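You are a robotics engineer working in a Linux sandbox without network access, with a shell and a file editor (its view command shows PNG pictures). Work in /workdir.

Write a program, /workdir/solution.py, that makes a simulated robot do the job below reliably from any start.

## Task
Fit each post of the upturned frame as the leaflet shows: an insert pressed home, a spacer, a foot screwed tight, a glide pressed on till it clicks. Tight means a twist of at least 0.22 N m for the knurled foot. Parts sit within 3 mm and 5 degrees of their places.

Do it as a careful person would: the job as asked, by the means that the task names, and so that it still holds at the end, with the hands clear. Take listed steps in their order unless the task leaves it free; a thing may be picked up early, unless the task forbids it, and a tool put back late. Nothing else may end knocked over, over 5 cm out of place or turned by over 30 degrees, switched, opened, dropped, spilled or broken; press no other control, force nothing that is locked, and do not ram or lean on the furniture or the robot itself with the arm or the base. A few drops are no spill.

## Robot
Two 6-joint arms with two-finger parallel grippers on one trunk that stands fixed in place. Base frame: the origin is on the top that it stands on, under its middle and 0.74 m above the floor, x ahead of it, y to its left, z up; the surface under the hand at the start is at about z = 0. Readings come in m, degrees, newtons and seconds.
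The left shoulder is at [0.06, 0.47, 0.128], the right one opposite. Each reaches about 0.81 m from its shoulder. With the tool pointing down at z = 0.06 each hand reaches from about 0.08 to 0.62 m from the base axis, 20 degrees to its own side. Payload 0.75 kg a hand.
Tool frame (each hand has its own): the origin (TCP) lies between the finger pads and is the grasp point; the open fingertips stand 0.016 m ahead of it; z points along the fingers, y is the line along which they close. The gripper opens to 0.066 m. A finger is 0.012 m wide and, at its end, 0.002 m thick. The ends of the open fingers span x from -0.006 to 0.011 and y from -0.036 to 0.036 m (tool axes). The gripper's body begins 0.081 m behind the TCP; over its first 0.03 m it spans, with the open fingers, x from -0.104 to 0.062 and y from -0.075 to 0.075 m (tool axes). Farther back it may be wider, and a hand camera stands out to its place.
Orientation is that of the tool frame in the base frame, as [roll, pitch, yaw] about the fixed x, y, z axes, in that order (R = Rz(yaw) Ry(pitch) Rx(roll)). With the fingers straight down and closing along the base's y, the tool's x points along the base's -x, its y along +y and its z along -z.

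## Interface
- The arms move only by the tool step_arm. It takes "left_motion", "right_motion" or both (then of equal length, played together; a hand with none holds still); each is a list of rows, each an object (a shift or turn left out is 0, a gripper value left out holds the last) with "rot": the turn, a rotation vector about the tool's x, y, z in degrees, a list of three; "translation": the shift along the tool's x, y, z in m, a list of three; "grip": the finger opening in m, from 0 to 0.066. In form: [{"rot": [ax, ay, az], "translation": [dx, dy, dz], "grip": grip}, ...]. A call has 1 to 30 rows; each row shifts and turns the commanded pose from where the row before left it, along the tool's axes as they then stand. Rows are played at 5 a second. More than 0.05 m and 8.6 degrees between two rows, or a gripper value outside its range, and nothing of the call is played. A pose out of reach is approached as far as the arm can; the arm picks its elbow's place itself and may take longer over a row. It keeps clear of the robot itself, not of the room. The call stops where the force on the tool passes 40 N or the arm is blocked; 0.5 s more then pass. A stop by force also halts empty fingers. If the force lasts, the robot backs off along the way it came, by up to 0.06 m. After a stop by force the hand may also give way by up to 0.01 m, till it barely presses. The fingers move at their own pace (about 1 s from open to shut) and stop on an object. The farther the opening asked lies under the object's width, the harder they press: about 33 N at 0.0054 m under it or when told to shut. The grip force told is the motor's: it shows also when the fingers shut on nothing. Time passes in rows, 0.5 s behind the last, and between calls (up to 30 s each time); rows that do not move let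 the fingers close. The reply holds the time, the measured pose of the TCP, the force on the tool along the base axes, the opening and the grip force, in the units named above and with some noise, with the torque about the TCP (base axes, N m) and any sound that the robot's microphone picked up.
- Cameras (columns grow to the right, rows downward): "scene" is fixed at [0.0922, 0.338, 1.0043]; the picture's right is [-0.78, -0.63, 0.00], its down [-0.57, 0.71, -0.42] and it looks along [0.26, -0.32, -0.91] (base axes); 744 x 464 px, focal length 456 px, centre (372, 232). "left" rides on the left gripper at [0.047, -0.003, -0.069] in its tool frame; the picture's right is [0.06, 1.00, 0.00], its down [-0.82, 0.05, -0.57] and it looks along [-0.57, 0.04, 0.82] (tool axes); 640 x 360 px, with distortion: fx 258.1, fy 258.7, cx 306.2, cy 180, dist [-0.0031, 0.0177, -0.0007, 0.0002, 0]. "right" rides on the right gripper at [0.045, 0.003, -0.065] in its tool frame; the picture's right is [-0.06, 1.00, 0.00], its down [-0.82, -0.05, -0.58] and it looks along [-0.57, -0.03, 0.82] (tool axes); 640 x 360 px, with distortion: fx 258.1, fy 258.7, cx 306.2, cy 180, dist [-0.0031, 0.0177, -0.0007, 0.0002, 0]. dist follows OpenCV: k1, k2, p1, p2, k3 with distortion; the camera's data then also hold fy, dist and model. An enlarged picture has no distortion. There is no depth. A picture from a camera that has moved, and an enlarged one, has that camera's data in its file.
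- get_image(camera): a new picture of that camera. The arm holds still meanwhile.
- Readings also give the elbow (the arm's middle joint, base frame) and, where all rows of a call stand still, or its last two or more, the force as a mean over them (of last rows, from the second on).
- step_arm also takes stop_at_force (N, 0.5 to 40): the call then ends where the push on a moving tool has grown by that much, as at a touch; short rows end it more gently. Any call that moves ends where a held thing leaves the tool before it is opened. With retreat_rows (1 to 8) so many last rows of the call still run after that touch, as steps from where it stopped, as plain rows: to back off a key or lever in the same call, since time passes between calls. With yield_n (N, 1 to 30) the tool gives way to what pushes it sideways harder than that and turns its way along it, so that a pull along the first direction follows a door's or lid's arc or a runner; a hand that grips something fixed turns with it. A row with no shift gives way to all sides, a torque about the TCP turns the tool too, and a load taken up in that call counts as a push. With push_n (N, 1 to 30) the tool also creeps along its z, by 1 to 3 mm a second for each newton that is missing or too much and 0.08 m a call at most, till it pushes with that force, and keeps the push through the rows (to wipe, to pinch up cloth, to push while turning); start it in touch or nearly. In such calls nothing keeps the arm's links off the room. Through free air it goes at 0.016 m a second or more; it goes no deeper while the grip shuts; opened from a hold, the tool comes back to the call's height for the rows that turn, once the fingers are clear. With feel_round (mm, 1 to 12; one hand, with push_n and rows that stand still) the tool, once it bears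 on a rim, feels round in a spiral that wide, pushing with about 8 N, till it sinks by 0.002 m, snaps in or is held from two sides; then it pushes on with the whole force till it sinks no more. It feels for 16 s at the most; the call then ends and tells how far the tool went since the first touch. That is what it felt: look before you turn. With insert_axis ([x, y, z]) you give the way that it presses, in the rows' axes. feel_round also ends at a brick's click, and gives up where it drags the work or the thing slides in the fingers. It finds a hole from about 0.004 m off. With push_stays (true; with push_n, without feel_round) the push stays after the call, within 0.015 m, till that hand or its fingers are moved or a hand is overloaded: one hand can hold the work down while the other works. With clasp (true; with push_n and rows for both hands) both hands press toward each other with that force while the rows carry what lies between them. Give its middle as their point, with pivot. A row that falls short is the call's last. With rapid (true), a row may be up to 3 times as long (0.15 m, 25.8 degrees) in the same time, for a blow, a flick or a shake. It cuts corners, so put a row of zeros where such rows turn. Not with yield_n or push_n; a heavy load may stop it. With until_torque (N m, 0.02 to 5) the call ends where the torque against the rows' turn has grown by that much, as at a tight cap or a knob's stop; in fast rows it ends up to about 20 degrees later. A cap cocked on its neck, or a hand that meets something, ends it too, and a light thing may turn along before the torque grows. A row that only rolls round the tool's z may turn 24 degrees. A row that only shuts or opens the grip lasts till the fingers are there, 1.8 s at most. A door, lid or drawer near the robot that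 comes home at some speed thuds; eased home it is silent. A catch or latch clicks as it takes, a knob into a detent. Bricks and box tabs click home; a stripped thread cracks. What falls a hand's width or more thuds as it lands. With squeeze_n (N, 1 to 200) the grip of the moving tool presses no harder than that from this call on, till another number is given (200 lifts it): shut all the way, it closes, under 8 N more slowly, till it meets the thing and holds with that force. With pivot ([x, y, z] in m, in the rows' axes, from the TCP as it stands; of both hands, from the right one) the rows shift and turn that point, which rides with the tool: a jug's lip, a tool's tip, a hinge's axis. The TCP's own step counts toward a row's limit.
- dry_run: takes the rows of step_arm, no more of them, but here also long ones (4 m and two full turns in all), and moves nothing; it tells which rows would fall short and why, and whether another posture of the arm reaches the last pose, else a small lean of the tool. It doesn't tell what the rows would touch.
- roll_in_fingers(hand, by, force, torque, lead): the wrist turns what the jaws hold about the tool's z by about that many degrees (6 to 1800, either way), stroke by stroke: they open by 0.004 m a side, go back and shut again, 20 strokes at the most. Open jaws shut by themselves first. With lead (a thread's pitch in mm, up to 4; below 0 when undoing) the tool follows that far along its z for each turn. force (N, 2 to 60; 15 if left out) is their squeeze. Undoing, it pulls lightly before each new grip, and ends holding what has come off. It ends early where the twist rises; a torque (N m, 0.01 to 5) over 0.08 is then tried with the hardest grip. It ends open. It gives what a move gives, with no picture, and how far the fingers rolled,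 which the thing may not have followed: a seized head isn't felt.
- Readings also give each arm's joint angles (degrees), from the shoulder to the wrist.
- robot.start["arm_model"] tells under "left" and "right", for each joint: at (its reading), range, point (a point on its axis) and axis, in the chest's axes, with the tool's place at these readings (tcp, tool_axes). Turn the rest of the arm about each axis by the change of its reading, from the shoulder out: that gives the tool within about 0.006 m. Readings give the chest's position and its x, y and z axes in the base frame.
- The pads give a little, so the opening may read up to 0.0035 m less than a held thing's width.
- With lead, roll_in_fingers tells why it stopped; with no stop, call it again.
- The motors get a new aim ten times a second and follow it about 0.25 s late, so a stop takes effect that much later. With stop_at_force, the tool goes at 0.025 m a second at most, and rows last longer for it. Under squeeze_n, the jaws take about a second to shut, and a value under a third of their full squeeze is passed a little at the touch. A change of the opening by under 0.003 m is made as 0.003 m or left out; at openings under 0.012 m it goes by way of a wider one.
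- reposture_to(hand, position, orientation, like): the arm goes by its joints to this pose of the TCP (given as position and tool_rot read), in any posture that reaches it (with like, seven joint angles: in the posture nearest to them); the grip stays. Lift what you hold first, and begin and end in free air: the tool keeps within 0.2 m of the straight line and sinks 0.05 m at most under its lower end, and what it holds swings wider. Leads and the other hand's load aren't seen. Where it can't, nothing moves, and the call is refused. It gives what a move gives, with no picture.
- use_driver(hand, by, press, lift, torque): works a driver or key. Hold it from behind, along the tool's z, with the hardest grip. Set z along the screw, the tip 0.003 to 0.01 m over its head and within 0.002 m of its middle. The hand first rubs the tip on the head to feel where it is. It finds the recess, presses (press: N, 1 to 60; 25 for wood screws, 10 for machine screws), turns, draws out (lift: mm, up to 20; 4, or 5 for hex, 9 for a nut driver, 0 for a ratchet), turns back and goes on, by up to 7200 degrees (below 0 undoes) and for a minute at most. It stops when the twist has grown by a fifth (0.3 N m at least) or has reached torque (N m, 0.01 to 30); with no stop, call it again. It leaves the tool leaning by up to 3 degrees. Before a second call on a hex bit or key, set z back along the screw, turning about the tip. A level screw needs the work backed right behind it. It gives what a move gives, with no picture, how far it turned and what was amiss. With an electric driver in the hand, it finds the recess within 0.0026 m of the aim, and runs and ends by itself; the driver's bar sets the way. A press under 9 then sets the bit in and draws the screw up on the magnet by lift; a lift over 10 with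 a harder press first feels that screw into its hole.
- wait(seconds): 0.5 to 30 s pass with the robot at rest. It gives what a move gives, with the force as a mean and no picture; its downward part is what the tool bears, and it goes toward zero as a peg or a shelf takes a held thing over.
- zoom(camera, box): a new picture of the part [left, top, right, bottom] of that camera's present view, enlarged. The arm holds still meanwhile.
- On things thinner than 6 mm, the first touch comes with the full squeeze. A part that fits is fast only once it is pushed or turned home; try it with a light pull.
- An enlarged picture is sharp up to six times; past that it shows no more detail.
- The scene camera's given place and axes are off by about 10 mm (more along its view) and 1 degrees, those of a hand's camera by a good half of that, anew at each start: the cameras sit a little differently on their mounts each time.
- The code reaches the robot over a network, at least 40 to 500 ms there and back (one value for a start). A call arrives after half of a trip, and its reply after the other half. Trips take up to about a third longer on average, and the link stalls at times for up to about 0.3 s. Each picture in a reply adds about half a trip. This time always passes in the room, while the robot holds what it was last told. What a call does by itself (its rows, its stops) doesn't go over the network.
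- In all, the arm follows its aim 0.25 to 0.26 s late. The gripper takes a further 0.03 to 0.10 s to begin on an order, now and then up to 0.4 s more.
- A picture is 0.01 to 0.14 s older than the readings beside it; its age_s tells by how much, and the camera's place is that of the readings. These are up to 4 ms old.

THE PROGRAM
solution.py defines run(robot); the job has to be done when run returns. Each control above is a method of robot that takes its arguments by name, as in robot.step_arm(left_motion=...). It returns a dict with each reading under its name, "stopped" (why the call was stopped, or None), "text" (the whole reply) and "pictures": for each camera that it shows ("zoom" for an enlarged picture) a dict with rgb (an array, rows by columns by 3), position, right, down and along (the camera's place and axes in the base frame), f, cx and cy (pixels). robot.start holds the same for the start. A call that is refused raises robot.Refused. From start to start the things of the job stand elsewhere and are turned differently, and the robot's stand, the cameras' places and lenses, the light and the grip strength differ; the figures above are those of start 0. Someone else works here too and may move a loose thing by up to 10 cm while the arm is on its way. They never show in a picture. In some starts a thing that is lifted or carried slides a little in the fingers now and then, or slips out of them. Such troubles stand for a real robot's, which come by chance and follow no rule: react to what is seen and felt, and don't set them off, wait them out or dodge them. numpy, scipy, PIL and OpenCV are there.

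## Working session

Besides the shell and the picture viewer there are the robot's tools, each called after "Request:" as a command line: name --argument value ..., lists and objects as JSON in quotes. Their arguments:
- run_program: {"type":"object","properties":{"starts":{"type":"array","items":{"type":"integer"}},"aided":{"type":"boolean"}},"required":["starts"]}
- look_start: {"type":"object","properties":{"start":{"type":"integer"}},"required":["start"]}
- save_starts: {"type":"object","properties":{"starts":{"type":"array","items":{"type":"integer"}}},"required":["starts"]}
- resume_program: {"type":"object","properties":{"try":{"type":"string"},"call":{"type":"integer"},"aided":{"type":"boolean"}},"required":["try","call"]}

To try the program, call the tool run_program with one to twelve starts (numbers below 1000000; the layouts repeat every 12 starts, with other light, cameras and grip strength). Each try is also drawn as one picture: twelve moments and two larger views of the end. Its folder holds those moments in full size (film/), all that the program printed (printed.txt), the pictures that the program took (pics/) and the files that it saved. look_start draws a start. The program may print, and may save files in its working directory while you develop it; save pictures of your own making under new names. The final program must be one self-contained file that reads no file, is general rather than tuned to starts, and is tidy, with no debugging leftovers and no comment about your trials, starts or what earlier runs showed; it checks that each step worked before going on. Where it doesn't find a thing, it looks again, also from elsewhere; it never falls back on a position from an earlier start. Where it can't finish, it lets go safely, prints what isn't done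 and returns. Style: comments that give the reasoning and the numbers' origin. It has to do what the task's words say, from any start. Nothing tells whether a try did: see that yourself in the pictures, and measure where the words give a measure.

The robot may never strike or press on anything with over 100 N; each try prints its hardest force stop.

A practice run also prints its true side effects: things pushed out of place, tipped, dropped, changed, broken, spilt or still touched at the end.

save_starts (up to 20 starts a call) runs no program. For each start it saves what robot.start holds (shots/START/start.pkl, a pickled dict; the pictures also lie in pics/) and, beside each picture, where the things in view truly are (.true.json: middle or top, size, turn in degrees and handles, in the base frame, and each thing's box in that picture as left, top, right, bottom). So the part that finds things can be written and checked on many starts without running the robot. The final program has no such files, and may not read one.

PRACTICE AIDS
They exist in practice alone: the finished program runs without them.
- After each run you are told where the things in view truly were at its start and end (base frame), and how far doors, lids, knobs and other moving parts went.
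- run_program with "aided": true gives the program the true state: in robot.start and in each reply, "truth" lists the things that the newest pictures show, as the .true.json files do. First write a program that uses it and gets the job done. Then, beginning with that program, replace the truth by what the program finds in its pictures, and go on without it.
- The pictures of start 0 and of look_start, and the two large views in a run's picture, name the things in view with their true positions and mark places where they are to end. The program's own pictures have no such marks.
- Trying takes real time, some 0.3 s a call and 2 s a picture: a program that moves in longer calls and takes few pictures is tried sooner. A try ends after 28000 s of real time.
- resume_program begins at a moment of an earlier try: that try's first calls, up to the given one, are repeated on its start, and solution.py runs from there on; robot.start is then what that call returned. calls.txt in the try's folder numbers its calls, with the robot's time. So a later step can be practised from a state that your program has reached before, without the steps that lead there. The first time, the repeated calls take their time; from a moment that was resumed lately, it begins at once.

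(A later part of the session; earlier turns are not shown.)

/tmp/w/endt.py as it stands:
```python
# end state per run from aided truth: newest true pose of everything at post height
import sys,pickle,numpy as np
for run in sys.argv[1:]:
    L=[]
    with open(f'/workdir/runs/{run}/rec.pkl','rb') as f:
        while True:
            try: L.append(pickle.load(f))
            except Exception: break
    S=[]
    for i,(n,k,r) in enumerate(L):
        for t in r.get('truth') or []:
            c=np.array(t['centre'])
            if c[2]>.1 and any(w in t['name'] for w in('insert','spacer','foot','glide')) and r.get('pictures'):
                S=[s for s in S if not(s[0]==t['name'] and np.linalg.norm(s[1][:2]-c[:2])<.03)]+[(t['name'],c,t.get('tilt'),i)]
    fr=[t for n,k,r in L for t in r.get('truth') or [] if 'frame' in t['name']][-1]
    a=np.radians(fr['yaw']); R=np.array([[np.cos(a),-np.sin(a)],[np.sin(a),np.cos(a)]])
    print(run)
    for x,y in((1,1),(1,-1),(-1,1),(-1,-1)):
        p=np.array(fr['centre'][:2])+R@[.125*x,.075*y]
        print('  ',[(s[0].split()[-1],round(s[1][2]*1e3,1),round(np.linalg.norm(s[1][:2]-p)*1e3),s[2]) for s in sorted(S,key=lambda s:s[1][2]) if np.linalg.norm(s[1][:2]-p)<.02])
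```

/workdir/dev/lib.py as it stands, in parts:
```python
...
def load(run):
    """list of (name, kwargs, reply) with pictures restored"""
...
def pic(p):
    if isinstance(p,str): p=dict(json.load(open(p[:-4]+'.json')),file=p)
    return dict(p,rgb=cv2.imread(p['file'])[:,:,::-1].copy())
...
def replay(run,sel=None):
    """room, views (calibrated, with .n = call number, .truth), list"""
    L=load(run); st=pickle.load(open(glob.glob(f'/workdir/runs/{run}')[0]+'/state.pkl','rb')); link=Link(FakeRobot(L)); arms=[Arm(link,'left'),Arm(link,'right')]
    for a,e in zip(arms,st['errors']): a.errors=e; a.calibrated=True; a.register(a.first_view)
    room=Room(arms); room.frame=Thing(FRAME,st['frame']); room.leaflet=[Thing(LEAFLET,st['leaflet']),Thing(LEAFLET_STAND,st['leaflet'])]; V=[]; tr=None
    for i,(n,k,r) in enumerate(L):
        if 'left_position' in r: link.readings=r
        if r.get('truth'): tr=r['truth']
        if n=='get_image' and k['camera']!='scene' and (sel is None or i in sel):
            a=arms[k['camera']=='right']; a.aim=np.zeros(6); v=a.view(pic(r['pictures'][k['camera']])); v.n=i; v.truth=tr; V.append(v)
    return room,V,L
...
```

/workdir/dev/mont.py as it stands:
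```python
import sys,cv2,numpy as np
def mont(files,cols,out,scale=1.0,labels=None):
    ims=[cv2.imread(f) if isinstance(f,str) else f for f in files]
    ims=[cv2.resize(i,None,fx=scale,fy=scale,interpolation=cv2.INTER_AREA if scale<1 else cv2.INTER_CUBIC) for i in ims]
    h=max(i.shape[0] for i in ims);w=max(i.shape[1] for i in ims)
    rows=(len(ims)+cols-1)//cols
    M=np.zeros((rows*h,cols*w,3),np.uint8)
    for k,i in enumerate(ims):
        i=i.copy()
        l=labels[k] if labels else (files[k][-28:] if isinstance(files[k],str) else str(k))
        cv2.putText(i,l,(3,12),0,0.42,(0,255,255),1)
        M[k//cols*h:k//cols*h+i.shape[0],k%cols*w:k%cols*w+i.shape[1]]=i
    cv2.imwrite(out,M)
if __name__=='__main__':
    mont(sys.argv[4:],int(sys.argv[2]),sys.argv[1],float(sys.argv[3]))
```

Request:
run_program --starts '[19,27,35,24,26,31]' --aided true

```text
start 19: the program ran to its end; ended at 2545 s after 1203 calls; force stops 0; side effects: none; picture: runs/026_start19/film.png
truly, at the start (base frame, m): upturned stool frame middle [0.335, 0.115, 0.06], turned -90.0 degrees; brass spacer middle [0.284, 0.3, 0.006], turned -56.0 degrees; brass spacer middle [0.421, 0.375, 0.006], turned 114.0 degrees; brass spacer middle [0.455, 0.487, 0.006], turned -162.0 degrees; brass spacer middle [0.457, 0.44, 0.006], turned -85.0 degrees; push-in insert middle [0.058, 0.326, 0.015], turned 109.0 degrees; knurled foot middle [0.171, 0.051, 0.02], turned -126.0 degrees; rubber glide middle [0.484, 0.004, 0.006], turned -142.0 degrees; push-in insert middle [0.118, 0.249, 0.015], turned 43.0 degrees; knurled foot middle [0.42, -0.22, 0.02], turned -10.0 degrees; rubber glide middle [0.469, -0.1, 0.006], turned -3.0 degrees; push-in insert middle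 [0.245, 0.463, 0.015], turned 119.0 degrees; knurled foot middle [0.164, -0.048, 0.02], turned 135.0 degrees; rubber glide middle [0.399, -0.14, 0.006], turned 21.0 degrees; push-in insert middle [0.167, 0.132, 0.015], turned -117.0 degrees; knurled foot middle [0.113, -0.158, 0.02], turned 97.0 degrees
truly, at the end (base frame, m): upturned stool frame middle [0.334, 0.115, 0.06], turned -90.0 degrees; brass spacer middle [0.259, 0.241, 0.132], turned 41.0 degrees; push-in insert middle [0.259, 0.24, 0.115], turned 90.0 degrees; knurled foot middle [0.259, 0.24, 0.14], turned -96.0 degrees; rubber glide middle [0.259, 0.24, 0.16], turned 98.0 degrees; push-in insert middle [0.409, 0.24, 0.115], turned 90.0 degrees; knurled foot middle [0.409, -0.01, 0.14], turned 4.0 degrees; rubber glide middle [0.259, -0.01, 0.16], turned 28.0 degrees; push-in insert middle [0.409, -0.01, 0.115], turned -90.0 degrees; knurled foot middle [0.409, 0.24, 0.14], turned -135.0 degrees; rubber glide middle [0.409, 0.24, 0.16], turned -22.0 degrees; push-in insert middle [0.259, -0.01, 0.115], turned -90.0 degrees; knurled foot middle [0.259, -0.01, 0.14], turned 67.0 degrees; rubber glide middle [0.409, -0.01, 0.16], turned 139.0 degrees; short tube middle [0.445, -0.43, 0.013], turned 0.0 degrees; long tube middle [0.365, -0.36, 0.013], turned 0.0 degrees
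Setback: the fingers closed to 0 mm, not on the foot.
Setback: the foot is no longer where it was.

start 27: the program crashed; ended at 90 s after 44 calls; force stops 0; side effects: none; picture: runs/026_start27/film.png
truly, at the start (base frame, m): upturned stool frame middle [0.232, 0.18, 0.06], turned 166.0 degrees; brass spacer middle [0.605, 0.41, 0.006], turned -21.0 degrees; brass spacer middle [0.451, 0.252, 0.006], turned 116.0 degrees; brass spacer middle [0.329, 0.422, 0.006], turned 106.0 degrees; push-in insert middle [0.47, 0.366, 0.015], turned 10.0 degrees; knurled foot middle [0.281, -0.027, 0.02], turned 1.0 degrees; rubber glide middle [0.426, 0.018, 0.006], turned 177.0 degrees; push-in insert middle [0.462, 0.16, 0.015], turned -166.0 degrees; knurled foot middle [0.437, -0.045, 0.02], turned -24.0 degrees; rubber glide middle [0.35, -0.023, 0.006], turned 17.0 degrees; push-in insert middle [0.219, 0.379, 0.015], turned 40.0 degrees; knurled foot middle [0.143, -0.061, 0.02], turned 45.0 degrees; rubber glide middle [0.471, 0.094, 0.006], turned -175.0 degrees; push-in insert middle [0.405, 0.433, 0.015], turned -93.0 degrees; knurled foot middle [0.455, -0.136, 0.02], turned 20.0 degrees; rubber glide middle [0.627, -0.174, 0.006], turned 161.0 degrees
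truly, at the end (base frame, m): upturned stool frame middle [0.232, 0.18, 0.06], turned 166.0 degrees; brass spacer middle [0.605, 0.41, 0.006], turned -21.0 degrees; brass spacer middle [0.451, 0.252, 0.006], turned 116.0 degrees; brass spacer middle [0.329, 0.422, 0.006], turned 106.0 degrees; push-in insert middle [0.47, 0.366, 0.015], turned 10.0 degrees; knurled foot middle [0.281, -0.027, 0.02], turned 1.0 degrees; rubber glide middle [0.426, 0.018, 0.006], turned 177.0 degrees; push-in insert middle [0.462, 0.16, 0.015], turned -166.0 degrees; knurled foot middle [0.437, -0.045, 0.02], turned -24.0 degrees; rubber glide middle [0.35, -0.023, 0.006], turned 17.0 degrees; push-in insert middle [0.219, 0.379, 0.015], turned 40.0 degrees; knurled foot middle [0.143, -0.061, 0.02], turned 45.0 degrees; rubber glide middle [0.471, 0.094, 0.006], turned -175.0 degrees; push-in insert middle [0.405, 0.433, 0.015], turned -93.0 degrees; knurled foot middle [0.455, -0.136, 0.02], turned 20.0 degrees; rubber glide middle [0.627, -0.174, 0.006], turned 161.0 degrees
Giving up: the frame was not found.
Traceback (most recent call last):
  File "solution.py", line 2506, in run
    job.finish()
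    ~~~~~~~~~~^^
  File "solution.py", line 2489, in finish
    action()
    ~~~~~~^^
  File "solution.py", line 2436, in recover
    if np.linalg.norm((arm.tool - post.seat(SPACERS))[:2, 3]) < 0.1 and arm.tool[2, 3] > POST_TOP:
                                  ~~~~~~~~~^^^^^^^^^
  File "solution.py", line 2009, in seat
    return self.room.frame.pose @ self.at @ shift(z=kind.seat)
           ^^^^^^^^^^^^^^^^^^^^
AttributeError: 'NoneType' object has no attribute 'pose'

start 35: the program ran to its end; ended at 2784 s after 1280 calls; force stops 0; side effects: none; picture: runs/026_start35/film.png
truly, at the start (base frame, m): upturned stool frame middle [0.241, 0.079, 0.06], turned -82.0 degrees; brass spacer middle [0.141, 0.36, 0.006], turned 42.0 degrees; brass spacer middle [0.39, 0.02, 0.006], turned -144.0 degrees; brass spacer middle [0.372, 0.34, 0.006], turned 146.0 degrees; brass spacer middle [0.194, 0.359, 0.006], turned -121.0 degrees; push-in insert middle [0.49, 0.354, 0.015], turned -179.0 degrees; knurled foot middle [0.334, -0.249, 0.02], turned -85.0 degrees; rubber glide middle [0.391, 0.252, 0.006], turned -88.0 degrees; push-in insert middle [0.338, 0.458, 0.015], turned -151.0 degrees; knurled foot middle [0.503, -0.168, 0.02], turned -111.0 degrees; rubber glide middle [0.583, -0.204, 0.006], turned -5.0 degrees; push-in insert middle [0.465, 0.458, 0.015], turned -98.0 degrees; knurled foot middle [0.323, -0.128, 0.024], turned -93.0 degrees; rubber glide middle [0.449, 0.085, 0.006], turned -38.0 degrees; push-in insert middle [0.465, 0.239, 0.015], turned 133.0 degrees; knurled foot middle [0.483, -0.061, 0.02], turned 121.0 degrees
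truly, at the end (base frame, m): upturned stool frame middle [0.24, 0.079, 0.06], turned -83.0 degrees; push-in insert middle [0.33, -0.036, 0.115], turned 97.0 degrees; knurled foot middle [0.33, -0.036, 0.14], turned 175.0 degrees; rubber glide middle [0.3, 0.212, 0.16], turned -127.0 degrees; push-in insert middle [0.151, 0.194, 0.115], turned -173.0 degrees; knurled foot middle [0.181, -0.054, 0.14], turned -120.0 degrees; rubber glide middle [0.33, -0.036, 0.16], turned 17.0 degrees; push-in insert middle [0.181, -0.054, 0.115], turned -83.0 degrees; knurled foot middle [0.151, 0.194, 0.14], turned -136.0 degrees; rubber glide middle [0.151, 0.194, 0.16], turned 14.0 degrees; push-in insert middle [0.3, 0.212, 0.115], turned 97.0 degrees; knurled foot middle [0.3, 0.212, 0.14], turned 3.0 degrees; rubber glide middle [0.181, -0.054, 0.16], turned 56.0 degrees; short tube middle [0.285, -0.43, 0.013], turned 0.0 degrees; short tube middle [0.445, -0.43, 0.013], turned 0.0 degrees; long tube middle [0.365, -0.36, 0.013], turned 0.0 degrees
Setback: the spacer is no longer where it was.

start 24: the program ran to its end; ended at 3196 s after 1312 calls; force stops 0; side effects: none; picture: runs/026_start24/film.png
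truly, at the start (base frame, m): upturned stool frame middle [0.345, 0.129, 0.06], turned -89.0 degrees; brass spacer middle [0.313, 0.383, 0.006], turned -84.0 degrees; brass spacer middle [0.333, 0.332, 0.006], turned -24.0 degrees; brass spacer middle [0.476, 0.33, 0.006], turned -142.0 degrees; brass spacer middle [0.327, 0.431, 0.006], turned -166.0 degrees; push-in insert middle [0.049, 0.236, 0.015], turned 9.0 degrees; knurled foot middle [0.106, 0.105, 0.02], turned 139.0 degrees; rubber glide middle [0.114, -0.132, 0.006], turned 100.0 degrees; push-in insert middle [0.442, 0.427, 0.015], turned 2.0 degrees; knurled foot middle [0.621, -0.189, 0.02], turned -35.0 degrees; rubber glide middle [0.449, -0.072, 0.006], turned -108.0 degrees; push-in insert middle [0.203, 0.317, 0.015], turned 123.0 degrees; knurled foot middle [0.314, -0.157, 0.024], turned -81.0 degrees; rubber glide middle [0.349, -0.062, 0.006], turned 85.0 degrees; push-in insert middle [0.199, 0.156, 0.015], turned -175.0 degrees; knurled foot middle [0.184, -0.023, 0.02], turned -134.0 degrees
truly, at the end (base frame, m): upturned stool frame middle [0.34, 0.131, 0.06], turned -88.0 degrees; brass spacer middle [0.419, 0.01, 0.132], turned 34.0 degrees; brass spacer middle [0.261, 0.254, 0.132], turned 132.0 degrees; brass spacer middle [0.271, 0.004, 0.132], turned 159.0 degrees; push-in insert middle [0.26, 0.253, 0.115], turned 92.0 degrees; knurled foot middle [0.41, 0.259, 0.14], turned 122.0 degrees; rubber glide middle [0.26, 0.253, 0.16], turned -154.0 degrees; push-in insert middle [0.27, 0.004, 0.115], turned -88.0 degrees; knurled foot middle [0.42, 0.009, 0.14], turned -21.0 degrees; rubber glide middle [0.41, 0.259, 0.16], turned -77.0 degrees; push-in insert middle [0.42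, 0.009, 0.115], turned 92.0 degrees; knurled foot middle [0.27, 0.004, 0.14], turned -137.0 degrees; rubber glide middle [0.42, 0.009, 0.16], turned 85.0 degrees; push-in insert middle [0.41, 0.259, 0.115], turned 2.0 degrees; knurled foot middle [0.26, 0.253, 0.14], turned -18.0 degrees; rubber glide middle [0.27, 0.004, 0.16], turned -143.0 degrees
Setback: the fingers closed to 0 mm, not on the insert.
Setback: the insert is no longer where it was.

start 26: the program ran to its end; ended at 2606 s after 1173 calls; force stops 0; side effects: none; picture: runs/026_start26/film.png
truly, at the start (base frame, m): upturned stool frame middle [0.411, 0.098, 0.06], turned 87.0 degrees; brass spacer middle [0.427, 0.299, 0.006], turned 38.0 degrees; brass spacer middle [0.306, 0.437, 0.006], turned -21.0 degrees; brass spacer middle [0.305, 0.345, 0.006], turned 24.0 degrees; brass spacer middle [0.415, 0.367, 0.006], turned -177.0 degrees; push-in insert middle [0.484, 0.473, 0.015], turned 116.0 degrees; knurled foot middle [0.635, -0.161, 0.02], turned -69.0 degrees; rubber glide middle [0.4, -0.146, 0.006], turned -73.0 degrees; push-in insert middle [0.205, 0.299, 0.015], turned -156.0 degrees; knurled foot middle [0.17, 0.0, 0.02], turned 51.0 degrees; rubber glide middle [0.434, -0.219, 0.006], turned 14.0 degrees; push-in insert middle [0.241, 0.18, 0.015], turned 155.0 degrees; knurled foot middle [0.485, -0.139, 0.02], turned 36.0 degrees; rubber glide middle [0.241, 0.048, 0.006], turned 159.0 degrees; push-in insert middle [0.365, 0.301, 0.015], turned -166.0 degrees; knurled foot middle [0.136, -0.162, 0.02], turned 72.0 degrees
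truly, at the end (base frame, m): upturned stool frame middle [0.409, 0.098, 0.06], turned 88.0 degrees; push-in insert middle [0.489, 0.22, 0.115], turned 178.0 degrees; knurled foot middle [0.48, -0.029, 0.14], turned -57.0 degrees; rubber glide middle [0.489, 0.22, 0.16], turned 119.0 degrees; push-in insert middle [0.48, -0.029, 0.115], turned -92.0 degrees; knurled foot middle [0.339, 0.226, 0.14], turned 92.0 degrees; rubber glide middle [0.33, -0.024, 0.16], turned -5.0 degrees; push-in insert middle [0.339, 0.226, 0.115], turned -92.0 degrees; knurled foot middle [0.33, -0.024, 0.14], turned 2.0 degrees; rubber glide middle [0.339, 0.226, 0.16], turned -69.0 degrees; push-in insert middle [0.33, -0.024, 0.115], turned 178.0 degrees; knurled foot middle [0.489, 0.22, 0.14], turned -119.0 degrees; rubber glide middle [0.48, -0.029, 0.16], turned -72.0 degrees; short tube middle [0.285, -0.43, 0.013], turned 0.0 degrees; short tube middle [0.445, -0.43, 0.013], turned 0.0 degrees; long tube middle [0.365, -0.36, 0.013], turned 0.0 degrees
truly, parts that move: cold tap turns from 0 (shut) to 85 (open) degrees: 0 at the start, 0 to 0 on the way, 0 at the end

start 31: the program ran to its end; ended at 2919 s after 1367 calls; force stops 0; side effects: none; picture: runs/026_start31/film.png
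truly, at the start (base frame, m): upturned stool frame middle [0.335, 0.115, 0.06], turned -90.0 degrees; brass spacer middle [0.284, 0.3, 0.006], turned -56.0 degrees; brass spacer middle [0.421, 0.375, 0.006], turned 114.0 degrees; brass spacer middle [0.455, 0.487, 0.006], turned -162.0 degrees; brass spacer middle [0.457, 0.44, 0.006], turned -85.0 degrees; push-in insert middle [0.058, 0.326, 0.015], turned 109.0 degrees; knurled foot middle [0.171, 0.051, 0.02], turned -126.0 degrees; rubber glide middle [0.484, 0.004, 0.006], turned -142.0 degrees; push-in insert middle [0.118, 0.249, 0.015], turned 43.0 degrees; rubber glide middle [0.469, -0.1, 0.006], turned -3.0 degrees; push-in insert middle [0.245, 0.463, 0.015], turned 119.0 degrees; knurled foot middle [0.164, -0.048, 0.02], turned 135.0 degrees; rubber glide middle [0.399, -0.14, 0.006], turned 21.0 degrees; push-in insert middle [0.167, 0.132, 0.015], turned -117.0 degrees; knurled foot middle [0.113, -0.158, 0.02], turned 97.0 degrees; rubber glide middle [0.606, -0.188, 0.006], turned 109.0 degrees
truly, at the end (base frame, m): upturned stool frame middle [0.334, 0.115, 0.06], turned -90.0 degrees; push-in insert middle [0.259, 0.24, 0.115], turned 90.0 degrees; knurled foot middle [0.409, 0.24, 0.14], turned 133.0 degrees; rubber glide middle [0.259, 0.24, 0.16], turned 82.0 degrees; push-in insert middle [0.409, 0.24, 0.115], turned 90.0 degrees; knurled foot middle [0.409, -0.01, 0.14], turned 5.0 degrees; rubber glide middle [0.409, 0.24, 0.16], turned 55.0 degrees; push-in insert middle [0.409, -0.01, 0.115], turned 0.0 degrees; knurled foot middle [0.259, 0.24, 0.14], turned -149.0 degrees; rubber glide middle [0.259, -0.01, 0.16], turned 67.0 degrees; push-in insert middle [0.259, -0.01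, 0.115], turned -90.0 degrees; knurled foot middle [0.259, -0.01, 0.14], turned 80.0 degrees; rubber glide middle [0.409, -0.01, 0.16], turned 139.0 degrees; short tube middle [0.285, -0.43, 0.013], turned 0.0 degrees; short tube middle [0.445, -0.43, 0.013], turned 0.0 degrees; long tube middle [0.365, -0.36, 0.013], turned 0.0 degrees
Setback: the foot has slipped out of the fingers.
```

```bash
cd /workdir/dev; cat > /tmp/w/h9.py <<'E'
exec(open('/workdir/dev/lib.py').read())
L=load('026_start27'); ims=[]
for n,(nm,k,r) in enumerate(L):
    if nm=='get_image':
        p=list(r['pictures'].values())[0]; im=cv2.resize(pic(p)['rgb'][:,:,::-1].copy(),(426,240),interpolation=cv2.INTER_AREA); cv2.putText(im,str(n),(5,20),0,.7,(0,255,255),2); ims.append(im)
for c in ('scene','left'): ims.append(cv2.resize(pic(L[0][2]['pictures'][c])['rgb'][:,:,::-1].copy(),(426,240),interpolation=cv2.INTER_AREA))
cv2.imwrite('/tmp/w/a.png',np.vstack([np.hstack(ims[i:i+3]) for i in range(0,12,3)]))
E
python /tmp/w/h9.py && echo ok; cat ../runs/026_start27/out.txt | tail -12; python /tmp/w/endt.py 026_start19 026_start35 026_start24 026_start26 026_start31 | sed 's/np.float64//g'
```

```text
ok
Traceback (most recent call last):
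  File "solution.py", line 2502, in run
    job.work()
    ~~~~~~~~^^
  File "solution.py", line 2478, in work
    self.survey.explore()
    ~~~~~~~~~~~~~~~~~~~^^
  File "solution.py", line 1307, in explore
    raise Trouble("the frame was not found")
<run_path>.Trouble: the frame was not found

026_start19
   [('insert', (115.0), 0, 0), ('spacer', (132.0), 1, 0), ('foot', (140.0), 0, 0), ('glide', (160.0), 0, 0)]
   [('insert', (115.0), 0, 0), ('spacer', (132.0), 1, 0), ('foot', (140.0), 0, 0), ('glide', (160.0), 0, 0)]
   [('insert', (115.0), 0, 0), ('spacer', (132.0), 0, 0), ('foot', (140.0), 0, 0), ('glide', (160.0), 0, 0)]
   [('insert', (115.0), 0, 0), ('spacer', (132.0), 1, 0), ('foot', (140.0), 0, 0), ('glide', (160.0), 0, 0)]
026_start35
   [('insert', (115.0), 0, 0), ('spacer', (132.0), 0, 0), ('foot', (140.0), 0, 0), ('glide', (160.0), 0, 0)]
   [('insert', (115.0), 0, 0), ('spacer', (132.0), 1, 0), ('foot', (140.0), 0, 0), ('glide', (160.0), 0, 0)]
   [('insert', (115.0), 1, 0), ('spacer', (132.0), 2, 0), ('foot', (140.0), 1, 0), ('glide', (160.0), 1, 0)]
   [('insert', (115.0), 1, 0), ('spacer', (132.0), 1, 0), ('foot', (140.0), 1, 0), ('glide', (160.0), 1, 0)]
026_start24
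   [('insert', (115.0), 1, 0), ('spacer', (132.0), 1, 0), ('foot', (140.0), 1, 0), ('glide', (160.0), 1, 0)]
   [('insert', (115.0), 1, 0), ('spacer', (132.0), 2, 0), ('foot', (140.0), 1, 0), ('glide', (160.0), 1, 0)]
   [('insert', (115.0), 1, 0), ('spacer', (132.0), 1, 0), ('foot', (140.0), 1, 0), ('glide', (160.0), 1, 0)]
   [('insert', (115.0), 1, 0), ('spacer', (132.0), 1, 0), ('foot', (140.0), 1, 0), ('glide', (160.0), 1, 0)]
026_start26
   [('insert', (115.0), 1, 0), ('spacer', (132.0), 2, 0), ('foot', (140.0), 1, 0), ('glide', (160.0), 1, 0)]
   [('insert', (115.0), 1, 0), ('spacer', (132.0), 1, 0), ('foot', (140.0), 1, 0), ('glide', (160.0), 1, 0)]
   [('insert', (115.0), 0, 0), ('spacer', (132.0), 0, 0), ('foot', (140.0), 0, 0), ('glide', (160.0), 0, 0)]
   [('insert', (115.0), 1, 0), ('spacer', (132.0), 1, 0), ('foot', (140.0), 1, 0), ('glide', (160.0), 1, 0)]
026_start31
   [('insert', (115.0), 0, 0), ('spacer', (132.0), 1, 0), ('foot', (140.0), 0, 0), ('glide', (160.0), 0, 0)]
   [('insert', (115.0), 0, 0), ('spacer', (132.0), 1, 0), ('foot', (140.0), 0, 0), ('glide', (160.0), 0, 0)]
   [('insert', (115.0), 0, 0), ('spacer', (132.0), 0, 0), ('foot', (140.0), 0, 0), ('glide', (160.0), 0, 0)]
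   [('insert', (115.0), 0, 0), ('spacer', (132.0), 0, 0), ('foot', (140.0), 0, 0), ('glide', (160.0), 0, 0)]
```

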